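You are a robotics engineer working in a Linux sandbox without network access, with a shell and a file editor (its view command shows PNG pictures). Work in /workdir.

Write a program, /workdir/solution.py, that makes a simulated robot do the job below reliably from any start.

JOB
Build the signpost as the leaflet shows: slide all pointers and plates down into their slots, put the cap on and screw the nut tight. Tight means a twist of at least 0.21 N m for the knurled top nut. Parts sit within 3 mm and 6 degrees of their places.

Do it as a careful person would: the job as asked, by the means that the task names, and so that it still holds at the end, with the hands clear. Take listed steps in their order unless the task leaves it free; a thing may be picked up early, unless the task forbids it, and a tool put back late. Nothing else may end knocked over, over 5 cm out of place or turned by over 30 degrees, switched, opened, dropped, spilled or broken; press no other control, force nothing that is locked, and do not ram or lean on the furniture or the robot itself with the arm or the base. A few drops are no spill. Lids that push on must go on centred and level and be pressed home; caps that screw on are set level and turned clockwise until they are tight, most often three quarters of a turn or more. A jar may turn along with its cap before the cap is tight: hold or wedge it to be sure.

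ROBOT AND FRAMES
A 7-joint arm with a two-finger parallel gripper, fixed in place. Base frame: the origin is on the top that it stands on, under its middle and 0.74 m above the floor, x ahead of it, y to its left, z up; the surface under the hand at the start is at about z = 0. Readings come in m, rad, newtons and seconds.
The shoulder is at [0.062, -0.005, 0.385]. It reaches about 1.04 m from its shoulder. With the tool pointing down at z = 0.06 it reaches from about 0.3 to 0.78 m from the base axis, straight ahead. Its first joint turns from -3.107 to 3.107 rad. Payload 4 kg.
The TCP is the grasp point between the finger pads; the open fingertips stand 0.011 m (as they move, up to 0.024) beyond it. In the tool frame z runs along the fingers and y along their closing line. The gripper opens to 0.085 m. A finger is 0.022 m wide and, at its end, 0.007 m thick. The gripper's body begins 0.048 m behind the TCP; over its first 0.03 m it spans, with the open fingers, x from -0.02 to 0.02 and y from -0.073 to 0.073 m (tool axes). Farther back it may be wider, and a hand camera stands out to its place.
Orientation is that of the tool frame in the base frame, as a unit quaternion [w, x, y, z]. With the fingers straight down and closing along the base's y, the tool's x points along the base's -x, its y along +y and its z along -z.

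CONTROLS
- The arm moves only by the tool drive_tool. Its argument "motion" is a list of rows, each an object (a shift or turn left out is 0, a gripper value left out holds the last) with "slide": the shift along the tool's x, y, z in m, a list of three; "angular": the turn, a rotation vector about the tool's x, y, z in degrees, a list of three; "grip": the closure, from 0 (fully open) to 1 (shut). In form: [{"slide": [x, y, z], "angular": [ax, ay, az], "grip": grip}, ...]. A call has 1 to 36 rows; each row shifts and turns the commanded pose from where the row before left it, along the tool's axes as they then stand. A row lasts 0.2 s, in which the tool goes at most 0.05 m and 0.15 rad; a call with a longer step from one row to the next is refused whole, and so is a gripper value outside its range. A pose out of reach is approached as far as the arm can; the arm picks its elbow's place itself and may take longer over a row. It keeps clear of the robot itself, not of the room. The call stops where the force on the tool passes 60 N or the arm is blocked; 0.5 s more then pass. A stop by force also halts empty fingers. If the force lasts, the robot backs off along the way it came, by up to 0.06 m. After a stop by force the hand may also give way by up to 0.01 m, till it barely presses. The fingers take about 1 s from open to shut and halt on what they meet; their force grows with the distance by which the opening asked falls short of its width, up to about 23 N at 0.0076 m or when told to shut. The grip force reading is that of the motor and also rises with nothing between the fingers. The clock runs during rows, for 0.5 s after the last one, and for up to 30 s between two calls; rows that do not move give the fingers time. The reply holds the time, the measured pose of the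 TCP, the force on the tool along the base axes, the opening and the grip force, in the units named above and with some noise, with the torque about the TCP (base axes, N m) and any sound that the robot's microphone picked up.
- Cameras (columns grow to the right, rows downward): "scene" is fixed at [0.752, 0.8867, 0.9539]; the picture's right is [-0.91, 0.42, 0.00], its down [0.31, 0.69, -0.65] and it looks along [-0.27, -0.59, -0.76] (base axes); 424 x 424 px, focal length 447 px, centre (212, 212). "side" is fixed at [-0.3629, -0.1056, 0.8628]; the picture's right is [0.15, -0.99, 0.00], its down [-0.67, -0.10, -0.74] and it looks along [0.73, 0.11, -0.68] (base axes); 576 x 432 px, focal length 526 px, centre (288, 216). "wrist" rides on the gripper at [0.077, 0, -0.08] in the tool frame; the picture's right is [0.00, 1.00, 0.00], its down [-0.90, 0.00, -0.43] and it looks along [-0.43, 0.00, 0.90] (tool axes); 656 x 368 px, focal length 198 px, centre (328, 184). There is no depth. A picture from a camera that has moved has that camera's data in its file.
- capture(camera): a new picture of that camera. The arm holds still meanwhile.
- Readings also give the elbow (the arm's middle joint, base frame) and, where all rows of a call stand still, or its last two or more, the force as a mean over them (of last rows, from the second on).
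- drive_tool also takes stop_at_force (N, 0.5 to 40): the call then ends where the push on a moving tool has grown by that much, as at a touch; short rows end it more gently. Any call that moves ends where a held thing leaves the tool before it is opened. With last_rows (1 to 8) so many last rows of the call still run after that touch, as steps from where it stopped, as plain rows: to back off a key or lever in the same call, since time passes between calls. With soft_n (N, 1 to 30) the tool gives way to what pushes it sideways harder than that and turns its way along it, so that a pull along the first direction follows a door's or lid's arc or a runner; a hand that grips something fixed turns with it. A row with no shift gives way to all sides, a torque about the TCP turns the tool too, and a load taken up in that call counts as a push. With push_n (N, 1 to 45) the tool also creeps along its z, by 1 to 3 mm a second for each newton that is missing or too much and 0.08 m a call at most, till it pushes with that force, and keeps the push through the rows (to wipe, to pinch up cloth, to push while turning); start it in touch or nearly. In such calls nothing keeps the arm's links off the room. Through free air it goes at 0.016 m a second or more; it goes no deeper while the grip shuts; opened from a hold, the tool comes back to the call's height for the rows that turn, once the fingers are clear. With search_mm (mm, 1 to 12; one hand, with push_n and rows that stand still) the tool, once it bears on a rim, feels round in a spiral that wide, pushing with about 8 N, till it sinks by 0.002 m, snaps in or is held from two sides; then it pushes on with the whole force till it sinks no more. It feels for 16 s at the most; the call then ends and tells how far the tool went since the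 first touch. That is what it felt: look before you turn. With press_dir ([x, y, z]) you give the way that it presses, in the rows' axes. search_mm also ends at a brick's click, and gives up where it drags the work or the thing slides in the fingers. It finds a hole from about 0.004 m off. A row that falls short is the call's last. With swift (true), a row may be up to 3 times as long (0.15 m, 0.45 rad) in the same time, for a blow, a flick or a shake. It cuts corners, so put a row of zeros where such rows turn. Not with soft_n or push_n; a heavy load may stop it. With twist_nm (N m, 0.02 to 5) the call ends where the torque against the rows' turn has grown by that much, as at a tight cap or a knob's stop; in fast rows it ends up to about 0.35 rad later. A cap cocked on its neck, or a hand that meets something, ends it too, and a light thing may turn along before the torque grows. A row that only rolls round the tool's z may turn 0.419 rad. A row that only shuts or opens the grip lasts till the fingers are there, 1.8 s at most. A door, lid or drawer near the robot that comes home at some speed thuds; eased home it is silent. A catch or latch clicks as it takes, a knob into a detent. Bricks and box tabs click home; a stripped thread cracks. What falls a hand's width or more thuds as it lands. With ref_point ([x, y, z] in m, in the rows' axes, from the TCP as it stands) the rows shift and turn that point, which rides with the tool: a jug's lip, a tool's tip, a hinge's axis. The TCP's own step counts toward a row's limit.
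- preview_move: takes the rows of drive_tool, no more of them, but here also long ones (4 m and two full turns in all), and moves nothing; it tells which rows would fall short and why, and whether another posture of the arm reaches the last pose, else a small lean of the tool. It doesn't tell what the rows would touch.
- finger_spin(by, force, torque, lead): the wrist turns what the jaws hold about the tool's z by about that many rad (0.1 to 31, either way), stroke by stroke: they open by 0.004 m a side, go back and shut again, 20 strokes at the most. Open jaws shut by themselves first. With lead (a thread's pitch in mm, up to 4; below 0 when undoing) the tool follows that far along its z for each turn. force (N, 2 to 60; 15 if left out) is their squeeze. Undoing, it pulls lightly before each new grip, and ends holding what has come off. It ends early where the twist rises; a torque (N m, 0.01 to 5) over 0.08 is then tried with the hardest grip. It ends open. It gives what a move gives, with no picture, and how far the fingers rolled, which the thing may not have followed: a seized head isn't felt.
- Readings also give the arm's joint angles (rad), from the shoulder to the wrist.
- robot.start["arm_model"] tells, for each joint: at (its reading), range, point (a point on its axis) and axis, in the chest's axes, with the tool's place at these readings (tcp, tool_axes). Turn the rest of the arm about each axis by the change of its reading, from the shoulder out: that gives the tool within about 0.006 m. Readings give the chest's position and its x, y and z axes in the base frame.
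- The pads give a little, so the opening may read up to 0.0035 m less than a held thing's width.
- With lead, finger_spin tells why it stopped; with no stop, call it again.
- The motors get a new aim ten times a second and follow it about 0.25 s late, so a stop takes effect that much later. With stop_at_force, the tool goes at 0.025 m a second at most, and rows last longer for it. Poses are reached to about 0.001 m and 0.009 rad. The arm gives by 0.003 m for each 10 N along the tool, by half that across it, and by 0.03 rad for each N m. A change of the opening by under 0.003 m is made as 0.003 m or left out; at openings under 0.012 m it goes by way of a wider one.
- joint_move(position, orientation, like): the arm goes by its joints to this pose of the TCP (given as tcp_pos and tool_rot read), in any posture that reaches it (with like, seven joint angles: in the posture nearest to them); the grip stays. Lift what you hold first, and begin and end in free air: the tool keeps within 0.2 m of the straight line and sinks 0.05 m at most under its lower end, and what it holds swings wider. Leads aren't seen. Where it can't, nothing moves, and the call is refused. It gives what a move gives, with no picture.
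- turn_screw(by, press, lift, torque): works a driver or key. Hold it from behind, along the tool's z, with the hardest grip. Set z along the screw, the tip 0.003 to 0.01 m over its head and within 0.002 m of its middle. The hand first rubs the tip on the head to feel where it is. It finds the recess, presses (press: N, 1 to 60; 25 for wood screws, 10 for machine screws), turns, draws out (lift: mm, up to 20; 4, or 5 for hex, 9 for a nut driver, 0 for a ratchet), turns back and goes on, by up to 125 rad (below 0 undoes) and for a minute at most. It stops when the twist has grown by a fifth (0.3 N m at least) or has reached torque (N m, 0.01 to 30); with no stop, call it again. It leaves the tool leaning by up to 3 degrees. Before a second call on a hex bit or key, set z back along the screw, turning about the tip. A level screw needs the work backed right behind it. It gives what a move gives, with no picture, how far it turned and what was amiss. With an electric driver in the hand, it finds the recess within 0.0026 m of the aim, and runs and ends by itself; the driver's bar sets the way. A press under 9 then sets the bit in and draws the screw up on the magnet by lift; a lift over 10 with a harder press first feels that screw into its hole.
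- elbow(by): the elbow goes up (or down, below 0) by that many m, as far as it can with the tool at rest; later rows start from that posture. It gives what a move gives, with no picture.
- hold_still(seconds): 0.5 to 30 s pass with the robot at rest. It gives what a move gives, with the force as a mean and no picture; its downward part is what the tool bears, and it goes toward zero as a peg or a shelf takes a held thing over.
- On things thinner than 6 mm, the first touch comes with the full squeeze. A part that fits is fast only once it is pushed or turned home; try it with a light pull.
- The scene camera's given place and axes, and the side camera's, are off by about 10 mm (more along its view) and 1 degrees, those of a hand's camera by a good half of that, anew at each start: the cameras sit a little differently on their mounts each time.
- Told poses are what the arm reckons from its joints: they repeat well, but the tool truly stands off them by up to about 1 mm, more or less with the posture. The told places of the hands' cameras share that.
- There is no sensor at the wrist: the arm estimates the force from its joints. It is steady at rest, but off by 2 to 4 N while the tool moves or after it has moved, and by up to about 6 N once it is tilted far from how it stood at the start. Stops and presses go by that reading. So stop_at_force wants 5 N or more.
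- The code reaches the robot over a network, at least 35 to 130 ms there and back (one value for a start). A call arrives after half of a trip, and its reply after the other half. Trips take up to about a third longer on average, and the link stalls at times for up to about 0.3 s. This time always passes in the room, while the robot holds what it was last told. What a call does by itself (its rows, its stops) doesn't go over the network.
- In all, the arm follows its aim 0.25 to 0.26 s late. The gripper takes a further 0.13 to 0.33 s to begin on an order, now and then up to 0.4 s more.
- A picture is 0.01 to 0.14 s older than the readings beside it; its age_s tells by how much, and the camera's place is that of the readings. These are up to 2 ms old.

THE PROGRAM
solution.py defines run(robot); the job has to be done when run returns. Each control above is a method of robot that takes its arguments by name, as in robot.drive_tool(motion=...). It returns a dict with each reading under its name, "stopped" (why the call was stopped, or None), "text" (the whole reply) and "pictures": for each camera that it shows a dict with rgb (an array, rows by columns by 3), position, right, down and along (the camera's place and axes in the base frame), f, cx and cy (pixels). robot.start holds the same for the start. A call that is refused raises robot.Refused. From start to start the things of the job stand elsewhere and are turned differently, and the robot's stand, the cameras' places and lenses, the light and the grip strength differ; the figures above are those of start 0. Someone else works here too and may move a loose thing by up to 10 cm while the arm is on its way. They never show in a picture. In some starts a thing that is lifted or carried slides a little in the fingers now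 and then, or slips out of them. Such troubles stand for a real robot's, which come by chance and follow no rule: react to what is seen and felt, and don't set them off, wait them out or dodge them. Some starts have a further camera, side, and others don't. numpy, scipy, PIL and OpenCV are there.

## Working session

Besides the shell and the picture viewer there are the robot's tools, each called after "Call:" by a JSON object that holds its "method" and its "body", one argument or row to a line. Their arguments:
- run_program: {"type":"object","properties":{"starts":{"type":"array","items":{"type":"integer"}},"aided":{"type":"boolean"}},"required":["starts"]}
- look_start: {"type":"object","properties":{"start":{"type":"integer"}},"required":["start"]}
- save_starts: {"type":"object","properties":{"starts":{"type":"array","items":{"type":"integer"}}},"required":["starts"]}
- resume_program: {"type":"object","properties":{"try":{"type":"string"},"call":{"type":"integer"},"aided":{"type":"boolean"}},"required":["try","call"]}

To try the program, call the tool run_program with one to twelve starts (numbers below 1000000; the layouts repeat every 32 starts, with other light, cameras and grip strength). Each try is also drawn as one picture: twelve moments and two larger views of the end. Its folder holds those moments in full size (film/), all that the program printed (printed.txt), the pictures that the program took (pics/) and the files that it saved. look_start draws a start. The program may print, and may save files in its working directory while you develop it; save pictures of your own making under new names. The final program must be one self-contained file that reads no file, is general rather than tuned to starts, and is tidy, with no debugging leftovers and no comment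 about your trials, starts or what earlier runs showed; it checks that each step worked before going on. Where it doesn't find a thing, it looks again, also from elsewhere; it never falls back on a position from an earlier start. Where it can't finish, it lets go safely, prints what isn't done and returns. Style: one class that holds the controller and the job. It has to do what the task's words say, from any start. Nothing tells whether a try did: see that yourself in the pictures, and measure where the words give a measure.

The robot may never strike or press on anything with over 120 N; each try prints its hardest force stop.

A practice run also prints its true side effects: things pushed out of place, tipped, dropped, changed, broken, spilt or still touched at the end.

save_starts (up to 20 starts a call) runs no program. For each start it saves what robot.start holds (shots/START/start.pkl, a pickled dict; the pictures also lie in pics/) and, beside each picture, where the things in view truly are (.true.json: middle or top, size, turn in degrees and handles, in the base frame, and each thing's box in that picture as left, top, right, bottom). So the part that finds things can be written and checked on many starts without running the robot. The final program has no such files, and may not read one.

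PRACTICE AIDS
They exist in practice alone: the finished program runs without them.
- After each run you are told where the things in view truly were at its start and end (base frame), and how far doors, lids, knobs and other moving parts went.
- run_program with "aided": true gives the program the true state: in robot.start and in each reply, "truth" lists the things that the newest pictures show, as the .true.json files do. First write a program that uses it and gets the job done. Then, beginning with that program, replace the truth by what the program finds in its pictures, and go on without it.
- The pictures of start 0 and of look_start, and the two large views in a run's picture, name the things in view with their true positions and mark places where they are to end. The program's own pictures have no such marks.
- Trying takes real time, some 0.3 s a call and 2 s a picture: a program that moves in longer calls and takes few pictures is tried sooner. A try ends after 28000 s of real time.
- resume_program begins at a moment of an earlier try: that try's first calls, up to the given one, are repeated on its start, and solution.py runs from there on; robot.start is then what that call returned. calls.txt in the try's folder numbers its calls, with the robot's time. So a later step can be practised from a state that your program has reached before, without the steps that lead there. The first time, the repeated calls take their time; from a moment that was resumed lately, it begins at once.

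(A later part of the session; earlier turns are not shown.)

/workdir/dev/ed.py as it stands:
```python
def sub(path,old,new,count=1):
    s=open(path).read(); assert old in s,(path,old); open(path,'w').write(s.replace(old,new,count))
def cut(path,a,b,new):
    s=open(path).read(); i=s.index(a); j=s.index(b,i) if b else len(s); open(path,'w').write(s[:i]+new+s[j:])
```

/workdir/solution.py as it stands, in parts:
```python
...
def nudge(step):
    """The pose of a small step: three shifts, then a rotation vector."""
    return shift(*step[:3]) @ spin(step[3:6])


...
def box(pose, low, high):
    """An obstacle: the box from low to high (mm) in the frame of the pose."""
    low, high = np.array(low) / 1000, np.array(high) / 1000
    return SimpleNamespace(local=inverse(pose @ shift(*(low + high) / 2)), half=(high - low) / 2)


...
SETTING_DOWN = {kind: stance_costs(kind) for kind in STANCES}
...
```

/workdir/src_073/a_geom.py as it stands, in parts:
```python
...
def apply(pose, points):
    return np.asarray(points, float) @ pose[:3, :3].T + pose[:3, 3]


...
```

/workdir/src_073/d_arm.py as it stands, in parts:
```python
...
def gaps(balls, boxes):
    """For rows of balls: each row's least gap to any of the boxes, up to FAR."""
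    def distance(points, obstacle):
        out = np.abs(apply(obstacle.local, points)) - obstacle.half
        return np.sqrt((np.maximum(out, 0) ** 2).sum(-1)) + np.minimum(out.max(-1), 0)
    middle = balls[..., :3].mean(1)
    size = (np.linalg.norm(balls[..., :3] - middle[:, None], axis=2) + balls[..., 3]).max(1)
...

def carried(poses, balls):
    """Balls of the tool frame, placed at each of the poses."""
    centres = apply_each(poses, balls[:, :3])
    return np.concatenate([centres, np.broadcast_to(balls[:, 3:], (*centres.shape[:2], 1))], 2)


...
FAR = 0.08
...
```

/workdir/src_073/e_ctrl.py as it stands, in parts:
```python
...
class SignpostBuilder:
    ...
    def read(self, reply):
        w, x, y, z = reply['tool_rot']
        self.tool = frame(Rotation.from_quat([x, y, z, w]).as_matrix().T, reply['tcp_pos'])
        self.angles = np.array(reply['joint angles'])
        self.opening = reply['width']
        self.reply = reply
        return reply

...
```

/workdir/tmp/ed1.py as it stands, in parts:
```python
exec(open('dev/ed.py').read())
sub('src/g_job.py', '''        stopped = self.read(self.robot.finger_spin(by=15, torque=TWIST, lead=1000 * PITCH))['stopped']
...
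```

```bash
cd /workdir && cat src/g_job.py
```

```text
    # ------------------------------------------------------------ planning

    def pick_costs(self, name, pose, boxes):
        """For each hold on the part at this pose: the tool's poses before, at and after the grasp, and a cost."""
        kind = kind_of(name)
        holds = HOLDS[kind]
        at = pose @ holds.tipped @ holds.grip
        tips = np.array([(x, y, 1) for x in (-0.011, 0.011) for y in (-0.5, 0.5)])
        tips = tips * np.c_[np.ones(len(at)), holds.width + 0.01, fingertip(holds.width)][:, None]
        lift = np.maximum(0, 0.0005 - at[:, 2, 3] - (tips @ at[:, 2, :3, None])[..., 0].min(1))
        at[:, 2, 3] += lift
        costs = np.where(lift <= holds.spare + 0.001, holds.cost + 80 * lift, np.inf)
        costs[holds.tipped[:, 2, 2] < 1] += np.inf if pose[2, 2] < 0.95 else 3 * (pose[2, 3] > 0.036)
        costs[holds.cost >= WEAK] += np.inf if len(self.shunned) < 5 else 0
        itself = [box(pose, *bounds) for bounds in BULK[kind]]
        others = [b for b in boxes if b is not TABLE]
        snug = min(self.hand_gap(pose[None], others, BALLS[kind])[0], 0) - 0.002
        out = np.tile(shift(z=LIFT), (len(at), 1, 1))
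        covered = self.hand_gap([shift(z=0.03), shift(z=LIFT)] @ pose, others, BALLS[kind]).min() < snug
        for gape in np.unique(holds.gape):
            rows = np.flatnonzero((holds.gape == gape) & np.isfinite(costs))
            if len(rows):
                balls, shut = hand_balls(gape), hand_balls(holds.width[rows[0]])
                gap = np.min([self.hand_gap(at[rows] @ shift(z=-back), others, balls) for back in (0, 0.025, BACK)]
                             + [self.hand_gap(at[rows], others, shut),
                                gaps(carried(at[rows], balls[PAD_BALLS:]), [TABLE] + itself) + 0.001,
                                gaps(carried(at[rows], balls[:PAD_BALLS]), [TABLE] + itself) + 0.006], 0)
                above = np.where(covered, 0, self.hand_gap(out[rows] @ at[rows], others, shut))
                gap = np.where(above > 0.002, np.minimum(gap, above), gap)
                costs[rows] += np.where(gap > 0.002, 3 * np.maximum(0, 1 - gap / 0.012) ** 2, np.inf)
                for row in rows[(above <= 0.002) & (gap > 0.002)]:      # from under something: back the way it came
                    way = np.array([shift(*-back * at[row, :3, 2]) for back in (0.012, 0.025, 0.038, BACK)])
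                    room = self.hand_gap(way @ pose, others, BALLS[kind])
                    out[row] = way[-1]
                    costs[row] += 2 if room.min() > snug and room[-1] > 0.002 else np.inf
        return np.stack([at @ shift(z=-BACK), at, out @ at], 1), costs

    def sight_cost(self, kind, grip):
        """How badly the hand's camera sees, in this grip, the T that has to go into the slot."""
        if kind in ('cap', 'nut'):
            return 0
        camera = grip @ self.mount
        ends = apply(inverse(camera), [(0.004 + 0.005 * (kind == 'plate'), 0, UNDERSIDE[kind] * s) for s in (1, -1)])
        angles = np.degrees(np.arctan2(ends[:, 1], ends[:, 2]))
        ahead = camera[0, 3]
        edge_on = (-0.013 if kind == 'pointer' else -0.006) < ahead < 0.022
        if edge_on or angles.min() < -38 or angles.max() > (6 if kind == 'pointer' else 28):
            return np.inf
        if kind == 'plate':
            return abs(ahead) / 0.1
        return abs(ahead + 0.03) / 0.04 + (ahead > 0) + (max(0, grip[0, 3] - 0.04) / 0.03) ** 1.5

    def ways_in(self, name, grips, gape):
        """Chains of tool poses that take the part down the post in these grips: the chains, their costs,
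        the grip and the seat of each, and how far above that seat the hand lets go."""
        kind, rise = kind_of(name), rise_of(name)
        turns = {'cap': range(0, 360, 90), 'nut': range(0, 360, 30)}.get(kind, [0])
        shorts = [s for s in (0, 0.012, 0.025, 0.05, 0.075, 0.1, 0.125) if s == 0 or s < rise - ENGAGED]
        ways = list(product(range(len(grips)), [seat_of(name) @ turn('z', t) for t in turns], shorts))
        chains = np.array([[shift(z=h) @ self.post @ seat @ grips[k] for h in (rise + HOVER, rise, short, short)]
                           for k, seat, short in ways])
        chains[:, 3] = chains[:, 3] @ shift(z=-BACK)
        boxes, balls = self.obstacles([name]), hand_balls(gape)
        gap = np.min([self.hand_gap(chains[:, k], boxes, balls[PAD_BALLS:]) for k in range(4)]
                     + [self.hand_gap(chains[:, 2], boxes, balls[:PAD_BALLS]) + 0.003], 0)
        costs = np.array([15 * short + 0.3 * (short > 0) + (short > rise - 0.055 > 0) for _, _, short in ways])
        return chains, np.where(gap > 0.004, costs + np.maximum(0, 1 - gap / 0.012), np.inf), ways

    def working_costs(self, name):
        """For each hold: how much more than in the best one it costs to fit the part to the post in it."""
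        holds = HOLDS[kind_of(name)]
        rows = np.flatnonzero(holds.fits)
        chains, costs, ways = self.ways_in(name, holds.grip[rows], holds.gape[rows[0]])
        owners = np.array([way[0] for way in ways])
        sight = np.array([self.sight_cost(kind_of(name), grip) for grip in holds.grip[rows]])
        costs = self.reach_costs(chains, costs + sight[owners])
        boxes, balls = self.obstacles([name]), hand_balls(holds.gape[rows[0]])
        best = np.full(len(holds.fits), np.inf)
        for k, row in enumerate(rows):
            choice = self.choose(chains, np.where(owners == k, costs, np.inf), boxes, balls, 0)
            if choice:
                best[row] = costs[choice[0]]
        return best - min(best.min(), 100)

    def with_sign(self, names):
        """The things as they will stand once these parts are on the post."""
        return {**self.things, **{name: self.post @ seat_of(name) for name in names}}

    def ease_of(self, name, things, more=()):
        """How well the part can be picked up among these things and more boxes: 2 well, 1 just, 0 not."""
        boxes = self.obstacles([name], things) + list(more)
        chains, costs = self.pick_costs(name, things[name], boxes)
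        costs += SETTING_DOWN[kind_of(name)].min(0)
        for ease, limit in ((2, 5), (1, np.inf)):
            if self.choose(chains, np.where(costs < limit, costs, np.inf), boxes, hand_balls(0.05), 0):
                return ease
        return 0

    def in_the_way(self, name):
        """A loose part that bars the way to this one, or that this one would land on or shut in; else None."""
        after, bulk = self.with_sign([name]), np.array(BULK[kind_of(name)])
        fall = [box(shift(z=up) @ after[name], *bounds) for up in (0, 0.05) for bounds in bulk]
        berth = [box(after[name], low - 20, high + 20) for low, high in bulk]
        for other in self.loose(name):
            under = gaps(carried(self.things[other][None], BALLS[kind_of(other)]), fall)[0] < 0.012
            if under or self.ease_of(other, after, berth) < self.ease_of(other, self.things):
                return self.barring(other) or other
        return self.barring(name)

    def barring(self, name):
        """A loose part that has to go before this one can be picked up, or else dragged; None if there is none."""
        if name not in self.things:
            return None
        loose = sorted(self.loose(name), key=lambda other: self.apart(name, other))
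        for possible, gone in product((self.ease_of, self.drags), [[]] + [[other] for other in loose] + [loose]):
            if possible(name, {other: pose for other, pose in self.things.items() if other not in gone}):
                return next((other for other in gone if self.ease_of(other, self.things)), None)
        return None

    def drags(self, name, things):
        """Ways to move a part along the table with the shut fingers, to where a hold can reach it. Gives chains of
        tool poses, their costs, whether they press on the part, and its poses afterwards; or None."""
        kind, pose, boxes = kind_of(name), things[name], self.obstacles([name], things)
        others, body, moves = [b for b in boxes if b is not TABLE], carried(pose[None], BALLS[kind])[0], []
        if (body[:, 2] - body[:, 3]).min() > 0.006:
            return None
        for spot, way, path in slides(name, pose):
            room = np.array([gaps(carried(path, BALLS[kind]), [b]) for b in others + ROBOT_STAND])
            rubs = (np.minimum(room[:, :1], 0.005) - room).max()
            if rubs > 0.005:                            # it would run into something
                continue
            before, after = (max(0.15, abs(np.linalg.norm(middle_of(name, p)) - 0.52)) for p in path[[0, -1]])
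            ease = self.ease_of(name, {**things, name: path[-1]})
            if ease or after < before + 0.002:          # or at least no further from the ring where the arm works best
                cost = 10 * np.linalg.norm(way) + 40 * after + 300 * rubs - 20 * room[:, -1].min() - 3 * ease
                moves += [(*push, cost, path[-1]) for push in pushes(name, pose, spot, way)]
        if not moves:
            return None
        starts, ways, pressing, own, shared, ends = map(np.array, zip(*moves))
        chains = np.repeat(starts[:, None], 5, 1)
        chains[:, :, :3, 3] += ways[:, None] * np.c_[[0, 0, 0.5, 1, 1]]
        chains[:, [0, 4]] = chains[:, [0, 4]] @ shift(z=-0.03)
        itself, balls = [box(pose, *bounds) for bounds in BULK[kind]], hand_balls(0)
        gap = np.min([self.hand_gap(chains[:, k], others, balls) for k in range(5)]
                     + [gaps(carried(starts, balls), [TABLE] + itself) + 0.003], 0)
        costs = np.where(gap > 0.004, own + shared + 3 * starts[:, 2, 2] + np.maximum(0, 1 - gap / 0.012), np.inf)
        return self.choose(chains, costs, boxes, balls) and (chains, costs, pressing, ends)

    def parking_costs(self, name, worth):
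        """Ways to set the held part down where it can be taken up well, given the cost of each hold from then on:
        chains of tool poses, their costs, and the part's poses."""
        kind, grip = kind_of(name), inverse(self.in_hand)
        holds, stance = HOLDS[kind], STANCES[kind][SETTING_DOWN[kind][:, self.hold].argmin()][0]
        now = [b for b in self.obstacles() if b is not TABLE]
        others = now + self.obstacles(things=self.with_sign(list(STEPS)[:list(STEPS).index(name)]))[1:]
        spots = apply(self.post, np.insert(grid_of((BENCH[0] - 0.12, 0.05), (BENCH[1] - 0.12, 0.05)), 2, 0, axis=1))
        spots = spots[np.abs(np.linalg.norm(spots, axis=1) - 0.52) < 0.24]
        poses = np.array([shift(*spot) @ turn('z', t) @ stance for spot in spots for t in range(0, 360, 30)])
        room = self.hand_gap(poses, others, BALLS[kind])
        poses, room = poses[room > 0.025], room[room > 0.025]
        at = poses @ grip
        chains = np.stack([shift(z=LIFT) @ at, at, at @ shift(z=-BACK)], 1)
        gap = np.min([self.hand_gap(chains[:, k], now, hand_balls(holds.gape[self.hold])) for k in range(3)], 0)
        way = np.linalg.norm(at[:, :3, 3] - self.tool[:3, 3], axis=1)
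        inset = (BENCH - np.abs(apply_each(inverse(self.post) @ poses, rest_of(name).middle[None])[:, 0, :2])).min(1)
        costs = 2 * (1 - room / FAR) + way + 3 * ramp(inset, 0.25, 0.12)        # well away from the table's edges
        costs = self.reach_costs(chains, np.where(gap > 0.012, costs, np.inf))
        worth = worth + self.pick_costs(name, shift(0.6) @ stance, [])[1]
        rows = np.argsort(worth)[:np.isfinite(worth).sum()]
        again = np.full(len(poses), 30.0)
        for row in [*rows[:10], *rows[10:66:7]]:
            at = poses @ holds.grip[row]
            clear = np.isfinite(costs) & (self.hand_gap(at, others, hand_balls(holds.gape[row])) > 0.015)
            again = np.minimum(again, self.reach_costs(np.stack([at @ shift(z=-BACK), at], 1),
                                                       np.where(clear, worth[row], np.inf)))
        return chains, costs + again, poses

    def hold_costs(self, name):
        """For each hold: what it costs from there to the post, with or without a new grasp on the way."""
        working = self.working_costs(name)
        return np.minimum(working, REGRASP + SETTING_DOWN[kind_of(name)].min(0)), working

    # ------------------------------------------------------------ handling

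    def check_grip(self):
        """Make sure that the part is still between the fingers."""
        name, width = self.held, HOLDS[kind_of(self.held)].width[self.hold]
        if not 0.5 * width < self.opening < width + 0.004 or self.opening < width - 0.006:
            if name != self.on_post:
                last = self.tool @ self.in_hand
                self.things[name] = shift(*middle_of(name, last)[:2]) @ turn('z', heading(last)) @ rest_of(name).pose
            self.held = None
            raise Setback(f'the {name} is not in the hand')

    def pick(self, name, views, extra):
        """Grasp and lift the part, in the best hold by its own cost and the extra one."""
        kind = kind_of(name)
        holds, shape = HOLDS[kind], KINDS[kind].shape
        chains, costs = self.pick_costs(name, self.things[name], self.obstacles([name]))
        choice = self.choose(chains, costs + extra, self.obstacles(), hand_balls(0.05))
        if choice is None:
            ways = self.barring(name) is None and self.drags(name, self.things)
            if ways:
                self.drag(name, *ways)
            raise Setback(f'no hold on the {name} was in reach')
        self.set_fingers(holds.gape[choice[0]])
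        hold = self.go_to_best(chains, np.where(holds.gape == holds.gape[choice[0]], costs + extra, np.inf))
        views = self.in_sight(views + [self.look()], name, self.things[name])
        pose = polish(views, name, self.things[name])[1]
        if best_views(views[-1:], shape, pose, 1) and likeness(views[-1:], shape, colour_of(name), pose) < 0.15:
            raise Setback(f'the {name} has been moved')
        self.things[name] = pose
        before, at, lifted = self.pick_costs(name, pose, self.obstacles([name]))[0][hold]
        self.move(before)
        stopped = self.drive([at], step=0.005, stop_at_force=8)
        if stopped and np.linalg.norm(self.tool[:3, 3] - at[:3, 3]) > 0.003:
            self.drive([before])
            raise Setback(f'the hand met something on its way to the {name}')
        self.set_fingers(0)
        self.held, self.hold = name, hold
        self.grasped = self.squared(inverse(self.tool) @ pose @ holds.tipped[hold], inverse(holds.grip[hold]))
        self.in_hand = self.grasped
        try:
            self.check_grip()
        except Setback:
            self.things[name] = pose
            self.set_fingers(holds.gape[hold])
            self.drive([before])
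            raise
        self.move(lifted, step=0.008, stop_at_force=15)
        self.check_grip()

    @staticmethod
    def squared(in_hand, nominal):
        """The pose in the hand once the pads have centred the part and turned it parallel to themselves."""
        step = step_of(in_hand @ inverse(nominal))
        return nudge(step * [1, 0, 1, 0, 1, 0]) @ nominal

    def drag(self, name, chains, costs, pressing, ends):
        """Move a part along the table, in the best of these ways."""
        self.set_fingers(0)
        index = self.go_to_best(chains, costs)
        start, way = chains[index, 1], chains[index, 3, :3, 3] - chains[index, 1, :3, 3]
        self.move(start, step=0.005, stop_at_force=8)
        if pressing[index]:
            self.drive([shift(z=-start[2, 3]) @ start], step=0.003, stop_at_force=6)
        self.drive([shift(*way) @ self.aim], step=0.005, **({'push_n': 7} if pressing[index] else {'stop_at_force': 8}))
        self.things[name], self.aim = ends[index], self.tool
        self.move(self.aim @ shift(z=-0.03))

    def let_go(self, pose):
        """Open the hand on a part that now rests at this pose, and draw back from it."""
        name = self.held
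        self.set_fingers(HOLDS[kind_of(name)].gape[self.hold])
        self.things[name], self.held = pose, None
        self.move(self.aim @ shift(z=-BACK), step=0.01)

    def park(self):
        """Set the held part down on a free spot of the table."""
        chains, costs, poses = self.parking_costs(self.held, self.hold_costs(self.held)[0])
        pose = poses[self.go_to_best(chains, costs, 0.3)]
        self.gauge()
        at = pose @ inverse(self.in_hand)
        if not self.drive([shift(z=0.03) @ at, shift(z=0.005) @ at], step=0.004, stop_at_force=8):
            self.drive([shift(z=-0.0025) @ at], step=0.001, stop_at_force=5)
        self.check_grip()
        self.let_go(pose)

    def fetch(self, name):
        """Take the part in a hold that suits the post, setting it down to grasp it anew where that is needed."""
        for _ in range(5):
            costs, working = self.hold_costs(name)
            if self.held is None:
                self.pick(name, self.locate(name), costs)
            if working[self.hold] < REGRASP + 1:
                return
            self.park()
        raise Setback(f'no good hold on the {name}')

    def make_way(self, name):
        """Move the parts that are in this one's way to free spots."""
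        for _ in range(6):
            other = self.in_the_way(name)
            if other is None:
                return
            self.pick(other, self.locate(other), SETTING_DOWN[kind_of(other)].min(0))
            self.park()

    def feel_in(self, seat, depth):
        """Lower the held part by small steps, steered by eye and pressing only lightly, until it has gone in by
        that depth. Tells whether it has."""
        kind = kind_of(self.held)
        mouth, foot = shift(z=rise_of(self.held)) @ seat, shift(z=UNDERSIDE[kind])
        press = np.clip(0.085e-3 / max(abs(inverse(self.in_hand)[0, 3]), 0.01), 0.0012, 0.0017)
        sightings, lowest, stuck = [], np.inf, 0
        while stuck < 7:
            if len(sightings) < 3:
                sightings.append(self.sight_post(self.look()))
            goal = shift(*np.mean(sightings, 0)) @ self.post @ mouth @ foot
            error = step_of(inverse(goal) @ self.tool @ self.in_hand @ foot)
            if error[2] < -depth:
                return True
            stuck = 0 if error[2] < lowest - 0.0004 else stuck + 1
            lowest = min(lowest, error[2])
            lead = (self.aim[:3, 3] - self.tool[:3, 3]) @ goal[:3, :3]
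            change = -error * (1 if error[2] > 0.008 else 0.5)
            if error[2] < 0.002:
                change[:2] = np.clip(change[:2] + lead[:2], -0.001, 0.001) - lead[:2]
            change[2] = -lead[2] - max(press, 0.7 * (error[2] - 0.002))
            aim = goal @ nudge(change) @ inverse(goal) @ self.aim
            ring = [shift(*0.0003 * stuck * np.array([np.cos(a), np.sin(a)])) @ aim
                    for a in np.arange(8) * np.pi / 3] if stuck > 1 else []
            stopped = self.drive([*ring, aim], step=0.005, stop_at_force=15)
            self.check_grip()
            if stopped:
                break
        return False

    def over_seat(self, name, travel_cost):
        """Bring the held part over its place. Gives its seat, and how far above it the hand is to let go."""
        chains, costs, ways = self.ways_in(name, [inverse(self.in_hand)], HOLDS[kind_of(name)].gape[self.hold])
        _, seat, short = ways[self.go_to_best(chains, costs, travel_cost)]
        return seat, NUT_START - NUT_SEAT if kind_of(name) == 'nut' else short

    def fit_in(self, name):
        """Take the held part to the post and slide it down as far as the hand can follow."""
        rise = rise_of(name)
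        self.over_seat(name, 0.1)
        for _ in range(2):
            if not self.gauge():
                break
            seat, short = self.over_seat(name, 1)

            def height():
                return (self.tool @ self.in_hand)[2, 3] - seat[2, 3]
            self.on_post, self.things[name] = name, shift(z=rise) @ self.post @ seat
            if self.feel_in(seat, rise - 0.002 if kind_of(name) == 'cap' else 0.005):
                self.drive([shift(z=short - height() - 0.001) @ self.aim], step=0.005, stop_at_force=7)
                self.check_grip()
                if height() < max(short + 0.004, rise - 0.055):
                    return self.let_go(shift(z=max(height(), 0)) @ self.post @ seat)
            self.move(shift(z=rise + HOVER - height()) @ self.aim, step=0.005)
            self.on_post = None
        self.park()
        raise Setback(f'the {name} would not go in')

    def press_down(self, name, height):
        """Push a part that hangs in its slot down with the shut fingers, close to the post."""
        kind, seat, balls = kind_of(name), self.post @ seat_of(name), hand_balls(0)
        ways = list(product(PRESS_AT[kind], range(0, 360, 30), range(0, 91, 15), range(0, 360, 90)))
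        at = np.array([seat @ shift(*spot) @ turn('z', side) @ turn('y', 180 + lean) @ turn('z', roll)
                       for spot, side, lean, roll in ways]) @ shift(z=0.007 - fingertip(0))
        chains = np.stack([shift(z=up) @ at for up in (height + 0.03, height / 2 + 0.008, 0.008)], 1)
        gap = np.min([self.hand_gap(chains[:, k], self.obstacles([name]), balls) for k in range(3)]
                     + [gaps(carried(chains[:, 2], balls[PAD_BALLS:]), [box(seat, *b) for b in BULK[kind]])], 0)
        costs = [30 * spot[0] + lean / 40 + abs(np.sin(np.radians(side)) * np.sin(np.radians(2 * lean)))
                 + 0.5 * (side > 0) for spot, side, lean, _ in ways]
        self.set_fingers(0)
        index = self.go_to_best(chains, np.where(gap > 0.003, costs + np.maximum(0, 1 - gap / 0.012), np.inf))
        self.drive([shift(z=0.004) @ at[index]], step=0.005, stop_at_force=12)
        self.move(chains[index, 0])

    def screw(self, height):
        """Turn the nut, which sits this far above the cap, on by some turns. Tells whether it has come tight."""
        level = NUT_SEAT + np.clip(height, 0, NUT_START - NUT_SEAT) + fingertip(0.03) + 0.005
        at = np.array([self.post @ shift(z=level) @ turn('z', t) @ turn('x', 180) for t in range(0, 360, 15)])
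        chains = np.stack([shift(z=BACK) @ at, at], 1)
        angles, costs = self.posture_costs(chains)
        self.set_fingers(HOLDS['nut'].gape[0])
        roll = np.abs(angles[np.arange(len(at)), costs.argmin(1), 0, 6])
        self.move(at[self.go_to_best(chains, roll)], step=0.008, stop_at_force=8)
        stopped = self.read(self.robot.finger_spin(by=15, torque=0.7 * TWIST, lead=1000 * PITCH))['stopped']
        self.aim = self.tool
        tight = 'torque asked' in (stopped or '') and self.tighten()
        self.set_fingers(HOLDS['nut'].gape[0])
        self.move(shift(z=BACK) @ self.aim)
        return tight

    def tighten(self):
        """Turn the seated nut slowly in the hardest grip until its twist is felt, and on until it is finger tight and
        the pads slip. Tells whether the twist was felt."""
        self.move(self.aim @ turn('z', np.degrees(min(self.angles[6], 0))))     # room for the wrist to roll
        self.set_fingers(0)
        roll = [{'angular': [0, 0, 1.5]}] * 36
        felt = self.read(self.robot.drive_tool(motion=roll, twist_nm=TWIST))['stopped']
        self.read(self.robot.drive_tool(motion=roll))
        self.aim = self.tool
        return bool(felt)

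    def send_home(self, name):
        """Look how the part sits on the post, and press or screw it down until it is home."""
        loose = kind_of(name) == 'nut'
        for go in range(8 if loose else 3):
            height = self.height_on_post(name)
            if height is None:
                self.on_post = None
                del self.things[name]
                raise Setback(f'the {name} is not on the post')
            home = height < 0.0025 + 0.001 * min(go, 2) and not loose       # what won't yield is the picture's error
            self.things[name][2, 3] = seat_of(name)[2, 3] + (0 if home else height)
            if home:
                self.on_post = None
                return
            if kind_of(name) == 'nut':
                loose = not self.screw(height)
            else:
                self.press_down(name, height)
        raise Setback(f'the {name} did not go home')

    # ------------------------------------------------------------ the job

    def get_bearings(self):
        """Find the post and everything round it."""
        views = self.find_post()
        doubtful = self.survey(views, SURVEY_ORDER, lost=False)
        self.refine_post(views)
        for name in doubtful:
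            if name in STEPS:
                with suppress(Setback):         # it may show once the parts round it are gone
                    self.locate(name)

    def build(self, name):
        """One part of the leaflet's steps."""
        if self.held not in (None, name):
            self.park()
        if self.on_post != name:
            if self.held is None:
                self.make_way(name)
            self.fetch(name)
            self.fit_in(name)
        self.send_home(name)
        self.done.append(name)

    def recover(self):
        """After a setback: get the hand into free air, and see whether it still holds its part."""
        if self.held:
            with suppress(Setback):
                self.check_grip()
        if self.held and self.on_post:
            level = seat_of(self.held)[2, 3] + rise_of(self.held) + HOVER
            self.drive([shift(z=level - (self.tool @ self.in_hand)[2, 3]) @ self.aim], step=0.005, stop_at_force=20)
            self.on_post = None
        else:
            ways = np.array([shift(z=0.03) @ self.aim, self.aim @ shift(z=-0.03)])
            gap = self.hand_gap(ways, self.obstacles(), self.own_balls())
            self.drive([ways[gap.argmax()]], step=0.01, stop_at_force=10)

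    def attempt(self, step, *given):
        """Take up to twenty goes at a step. Tells whether one worked."""
        self.shunned = []
        for _ in range(20):
            try:
                step(*given)
                return True
            except (Setback, self.robot.Refused) as setback:
                print(f'Setback: {setback}.')
                self.shunned.append(self.goal)
                self.recover()
        return False

    def work(self):
        """The whole job. If a step fails for good, set down what is in the hand and tell what is left."""
        if not (self.attempt(self.get_bearings) and all(self.attempt(self.build, name) for name in STEPS)):
            self.attempt(lambda: self.held and self.park())
            print('Not done:', ', '.join(name for name in STEPS if name not in self.done))


def run(robot):
    SignpostBuilder(robot).work()
```

```bash
cd /workdir && export OMP_NUM_THREADS=1 && cat tmp/prof.py && sed -n 1,60p src/a_geom.py && cat mk.sh
```

```text
exec(open('dev/lib.py').read())
L=pickle.load(open('runs/073_start223/log.pkl','rb')); b=state(L,184); n='red pointer'; b.held=None
print(b.things[n].round(3),b.done,b.post[:3,3]); print(len(b.loose(n)))
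t=time.time(); print('ease',b.ease_of(n,b.things),time.time()-t)
import cProfile,pstats
pr=cProfile.Profile(); pr.enable(); t=time.time(); r=b.drags(n,b.things); pr.disable(); print('drags',bool(r),time.time()-t)
pstats.Stats(pr).sort_stats('cumtime').print_stats(14)
"""Build the signpost of the leaflet: six pointers, two plates, the cap and the nut.

The hand's camera finds the post and the parts by their colours and edges. Each part is measured from close by,
grasped, measured again between the fingers, felt into its place and then checked there. A part that lies badly is
set down and grasped anew, and one that is in the way is moved first. After a setback the step starts over.
"""
from collections import namedtuple
from contextlib import suppress
from itertools import product
from types import SimpleNamespace

import cv2
import numpy as np
from scipy.spatial import ConvexHull
from scipy.spatial.transform import Rotation

# ---------------------------------------------------------------- poses (4 x 4 matrices)

UP = np.array([0.0, 0.0, 1.0])


def shift(x=0.0, y=0.0, z=0.0):
    pose = np.eye(4)
    pose[:3, 3] = x, y, z
    return pose


def spin(vector):
    """The turn by a rotation vector (rad)."""
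    pose = np.eye(4)
    pose[:3, :3] = cv2.Rodrigues(np.asarray(vector, float))[0]
    return pose


def turn(axis, degrees):
    return spin(np.radians(degrees) * np.eye(3)['xyz'.index(axis)])


def nudge(step):
    """The pose of a small step: three shifts, then a rotation vector."""
    return shift(*step[:3]) @ spin(step[3:6])


def nudges(steps):
    poses = np.tile(np.eye(4), (len(steps), 1, 1))
    poses[:, :3, 3], poses[:, :3, :3] = steps[:, :3], Rotation.from_rotvec(steps[:, 3:]).as_matrix()
    return poses


def step_of(pose):
    return np.r_[pose[:3, 3], Rotation.from_matrix(pose[:3, :3]).as_rotvec()]


def inverse(pose):
    return np.linalg.inv(pose)


def apply(pose, points):
    return np.asarray(points, float) @ pose[:3, :3].T + pose[:3, 3]

#!/bin/sh
cd /workdir; cat src/*.py dev/debug.py dev/trace.py "$@" > solution.py; python -m py_compile solution.py
```

```bash
cd /workdir && export OMP_NUM_THREADS=1 && cat > tmp/ed74.py <<'EOF'
exec(open('dev/ed.py').read())
sub('src/d_arm.py', """        out = np.abs(apply(obstacle.local, points)) - obstacle.half
        return np.sqrt((np.maximum(out, 0) ** 2).sum(-1)) + np.minimum(out.max(-1), 0)
""", """        local = obstacle.local[:3, :3] @ points.reshape(-1, 3).T + obstacle.local[:3, 3:]
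        out = (np.abs(local) - obstacle.half[:, None]).reshape(3, *points.shape[:-1])
        return np.sqrt((np.maximum(out, 0) ** 2).sum(0)) + np.minimum(out.max(0), 0)
""")
EOF
python tmp/ed74.py && sed -n 60,78p src/d_arm.py && grep -n "def box" -A10 src/*.py && ./mk.sh dev/full.py && python tmp/prof.py 2>&1 | head -50
```

```text
    third, fourth = -np.arctan2(fore[:, 1], fore[:, 0]), np.arccos(fore[:, 2].clip(-1, 1))
    elbow = Rotation.from_euler('ZY', np.c_[first, second]) * Rotation.from_euler('ZY', np.c_[-third, fourth])
    wrist = elbow.inv().as_matrix() @ poses[:, :3, :3] @ arm.upright.T
    return np.c_[first, second, third, fourth, -np.arctan2(wrist[:, 1, 2], wrist[:, 0, 2]),
                 np.arccos(wrist[:, 2, 2].clip(-1, 1)), -np.arctan2(wrist[:, 2, 1], -wrist[:, 2, 0])]


def strain(arm, angles):
    """How awkward postures are: 0 well inside the joints' ranges, infinite outside them."""
    room = np.minimum(angles - arm.limits[:, 0] - [0, 0, 0, 0.17, 0, 0, 0], arm.limits[:, 1] - angles)
    return np.where(room.min(-1) > 0.03, (np.maximum(0, 1 - room / 0.4) ** 2).sum(-1), np.inf)


def box(pose, low, high):
    """An obstacle: the box from low to high (mm) in the frame of the pose."""
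    low, high = np.array(low) / 1000, np.array(high) / 1000
    return SimpleNamespace(local=inverse(pose @ shift(*(low + high) / 2)), half=(high - low) / 2)


src/d_arm.py:73:def box(pose, low, high):
src/d_arm.py-74-    """An obstacle: the box from low to high (mm) in the frame of the pose."""
src/d_arm.py-75-    low, high = np.array(low) / 1000, np.array(high) / 1000
src/d_arm.py-76-    return SimpleNamespace(local=inverse(pose @ shift(*(low + high) / 2)), half=(high - low) / 2)
src/d_arm.py-77-
src/d_arm.py-78-
src/d_arm.py-79-def gaps(balls, boxes):
src/d_arm.py-80-    """For rows of balls: each row's least gap to any of the boxes, up to FAR."""
src/d_arm.py-81-    def distance(points, obstacle):
src/d_arm.py-82-        local = obstacle.local[:3, :3] @ points.reshape(-1, 3).T + obstacle.local[:3, 3:]
src/d_arm.py-83-        out = (np.abs(local) - obstacle.half[:, None]).reshape(3, *points.shape[:-1])
[[ 0.708 -0.706  0.     0.546]
 [ 0.706  0.708  0.     0.248]
 [ 0.     0.     1.     0.033]
 [ 0.     0.     0.     1.   ]] ['green pointer', 'brown pointer'] [0.53733969 0.239385   0.        ]
7
ease 0 0.29988837242126465
drags False 32.299094438552856
         3016376 function calls (3016368 primitive calls) in 32.287 seconds

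   Ordered by: cumulative time
   List reduced from 235 to 14 due to restriction <14>

   ncalls  tottime  percall  cumtime  percall filename:lineno(function)
        1    0.105    0.105   32.287   32.287 <string>:1873(drags)
     7421    8.307    0.001   28.170    0.004 <string>:1122(gaps)
     2305    0.029    0.000   27.212    0.012 <string>:1282(hand_gap)
       63    0.005    0.000   21.646    0.344 <string>:1842(ease_of)
       63    0.241    0.004   20.129    0.320 <string>:1756(pick_costs)
   180296   12.835    0.000   15.959    0.000 <string>:1124(distance)
   569712    5.683    0.000    5.683    0.000 {method 'reduce' of 'numpy.ufunc' objects}
     7316    0.644    0.000    1.953    0.000 <string>:1138(carried)
   181020    0.135    0.000    1.690    0.000 {method 'sum' of 'numpy.ndarray' objects}
   188637    0.120    0.000    1.336    0.000 {method 'max' of 'numpy.ndarray' objects}
      103    0.009    0.000    1.319    0.013 <string>:1312(choose)
```

```bash
cd /workdir && export OMP_NUM_THREADS=1 && cat > tmp/ed74b.py <<'EOF'
exec(open('dev/ed.py').read())
cut('src/d_arm.py', "def gaps(balls, boxes):", "def carried(", '''def gaps(balls, boxes):
    """For rows of balls: each row's least gap to any of the boxes, up to FAR."""
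    def distance(points, obstacle):
        local = obstacle.local[:3, :3] @ points.reshape(3, -1) + obstacle.local[:3, 3:]
        out = (np.abs(local) - obstacle.half[:, None]).reshape(points.shape)
        return np.sqrt((np.maximum(out, 0) ** 2).sum(0)) + np.minimum(out.max(0), 0)
    centres, radii = np.moveaxis(balls[..., :3], 2, 0).copy(), balls[..., 3]
    middle = centres.mean(2)
    size = (np.linalg.norm(centres - middle[..., None], axis=0) + radii).max(1)
    least = np.full(len(balls), FAR)
    for obstacle in boxes:
        near = distance(middle, obstacle) - size < least
        if near.any():
            least[near] = np.minimum(least[near], (distance(centres[:, near], obstacle) - radii[near]).min(1))
    return least


''')
EOF
cat dev/ed.py; python tmp/ed74b.py && sed -n 76,102p src/d_arm.py && ./mk.sh dev/full.py && python tmp/prof.py 2>&1 | head -20
```

```text
def sub(path,old,new,count=1):
    s=open(path).read(); assert old in s,(path,old); open(path,'w').write(s.replace(old,new,count))
def cut(path,a,b,new):
    s=open(path).read(); i=s.index(a); j=s.index(b,i) if b else len(s); open(path,'w').write(s[:i]+new+s[j:])
    return SimpleNamespace(local=inverse(pose @ shift(*(low + high) / 2)), half=(high - low) / 2)


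def gaps(balls, boxes):
    """For rows of balls: each row's least gap to any of the boxes, up to FAR."""
    def distance(points, obstacle):
        local = obstacle.local[:3, :3] @ points.reshape(3, -1) + obstacle.local[:3, 3:]
        out = (np.abs(local) - obstacle.half[:, None]).reshape(points.shape)
        return np.sqrt((np.maximum(out, 0) ** 2).sum(0)) + np.minimum(out.max(0), 0)
    centres, radii = np.moveaxis(balls[..., :3], 2, 0).copy(), balls[..., 3]
    middle = centres.mean(2)
    size = (np.linalg.norm(centres - middle[..., None], axis=0) + radii).max(1)
    least = np.full(len(balls), FAR)
    for obstacle in boxes:
        near = distance(middle, obstacle) - size < least
        if near.any():
            least[near] = np.minimum(least[near], (distance(centres[:, near], obstacle) - radii[near]).min(1))
    return least


def carried(poses, balls):
    """Balls of the tool frame, placed at each of the poses."""
    centres = apply_each(poses, balls[:, :3])
    return np.concatenate([centres, np.broadcast_to(balls[:, 3:], (*centres.shape[:2], 1))], 2)


def arm_balls(points):
[[ 0.708 -0.706  0.     0.546]
 [ 0.706  0.708  0.     0.248]
 [ 0.     0.     1.     0.033]
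 [ 0.     0.     0.     1.   ]] ['green pointer', 'brown pointer'] [0.53733969 0.239385   0.        ]
7
ease 0 0.21573138236999512
drags False 25.006353616714478
         3194480 function calls (3194472 primitive calls) in 24.997 seconds

   Ordered by: cumulative time
   List reduced from 235 to 14 due to restriction <14>

   ncalls  tottime  percall  cumtime  percall filename:lineno(function)
        1    0.105    0.105   24.997   24.997 <string>:1874(drags)
     7421    4.401    0.001   21.396    0.003 <string>:1122(gaps)
     2305    0.026    0.000   20.861    0.009 <string>:1283(hand_gap)
       63    0.004    0.000   15.260    0.242 <string>:1843(ease_of)
   180296   10.434    0.000   14.651    0.000 <string>:1124(distance)
       63    0.207    0.003   13.963    0.222 <string>:1757(pick_costs)
   569712    3.592    0.000    3.592    0.000 {method 'reduce' of 'numpy.ufunc' objects}
```

```bash
cd /workdir && export OMP_NUM_THREADS=1 && cat src_073/*.py > tmp/old073.py && cat src/*.py > solution.py && cp solution.py tmp/final_074.py && cat > tmp/eq.py <<'EOF'
import sys, numpy as np
sys.path[:0]=['tmp','.']
import old073 as A, solution as B
rng=np.random.default_rng(0)
for n in (0,1,7,500):
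  for m in (1,5,120):
    balls=np.concatenate([rng.normal(0,.15,(n,1,3))+rng.normal(0,.03,(n,m,3)), rng.uniform(.002,.03,(n,m,1))],2)
    boxes=[A.box(A.nudge(rng.normal(0,.2,6)*[1,1,1,5,5,5]),(-30,-20,-5),(40,60,9)) for _ in range(6)]
    a,b=A.gaps(balls,boxes),B.gaps(balls,boxes)
    print(n,m,a.shape,b.shape,np.abs(a-b).max() if n else None)
for k in A.SETTING_DOWN: print(k,np.allclose(A.SETTING_DOWN[k],B.SETTING_DOWN[k]))
EOF
python tmp/eq.py; awk 'length>120' solution.py | wc -l; python -m pyflakes solution.py 2>&1 | head; grep -n -i -E "trial|start [0-9]|debug|layout|earlier run|open\(|pickle|truth" solution.py; wc solution.py; cp -r src src_074
```

```text
0 1 (0,) (0,) None
0 5 (0,) (0,) None
0 120 (0,) (0,) None
1 1 (1,) (1,) 0.0
1 5 (1,) (1,) 0.0
1 120 (1,) (1,) 0.0
7 1 (7,) (7,) 0.0
7 5 (7,) (7,) 0.0
7 120 (7,) (7,) 0.0
500 1 (500,) (500,) 5.551115123125783e-17
500 5 (500,) (500,) 0.0
500 120 (500,) (500,) 0.0
pointer True
plate True
cap True
nut True
0
python3.13: No module named pyflakes
  2223  15687 123226 solution.py
```

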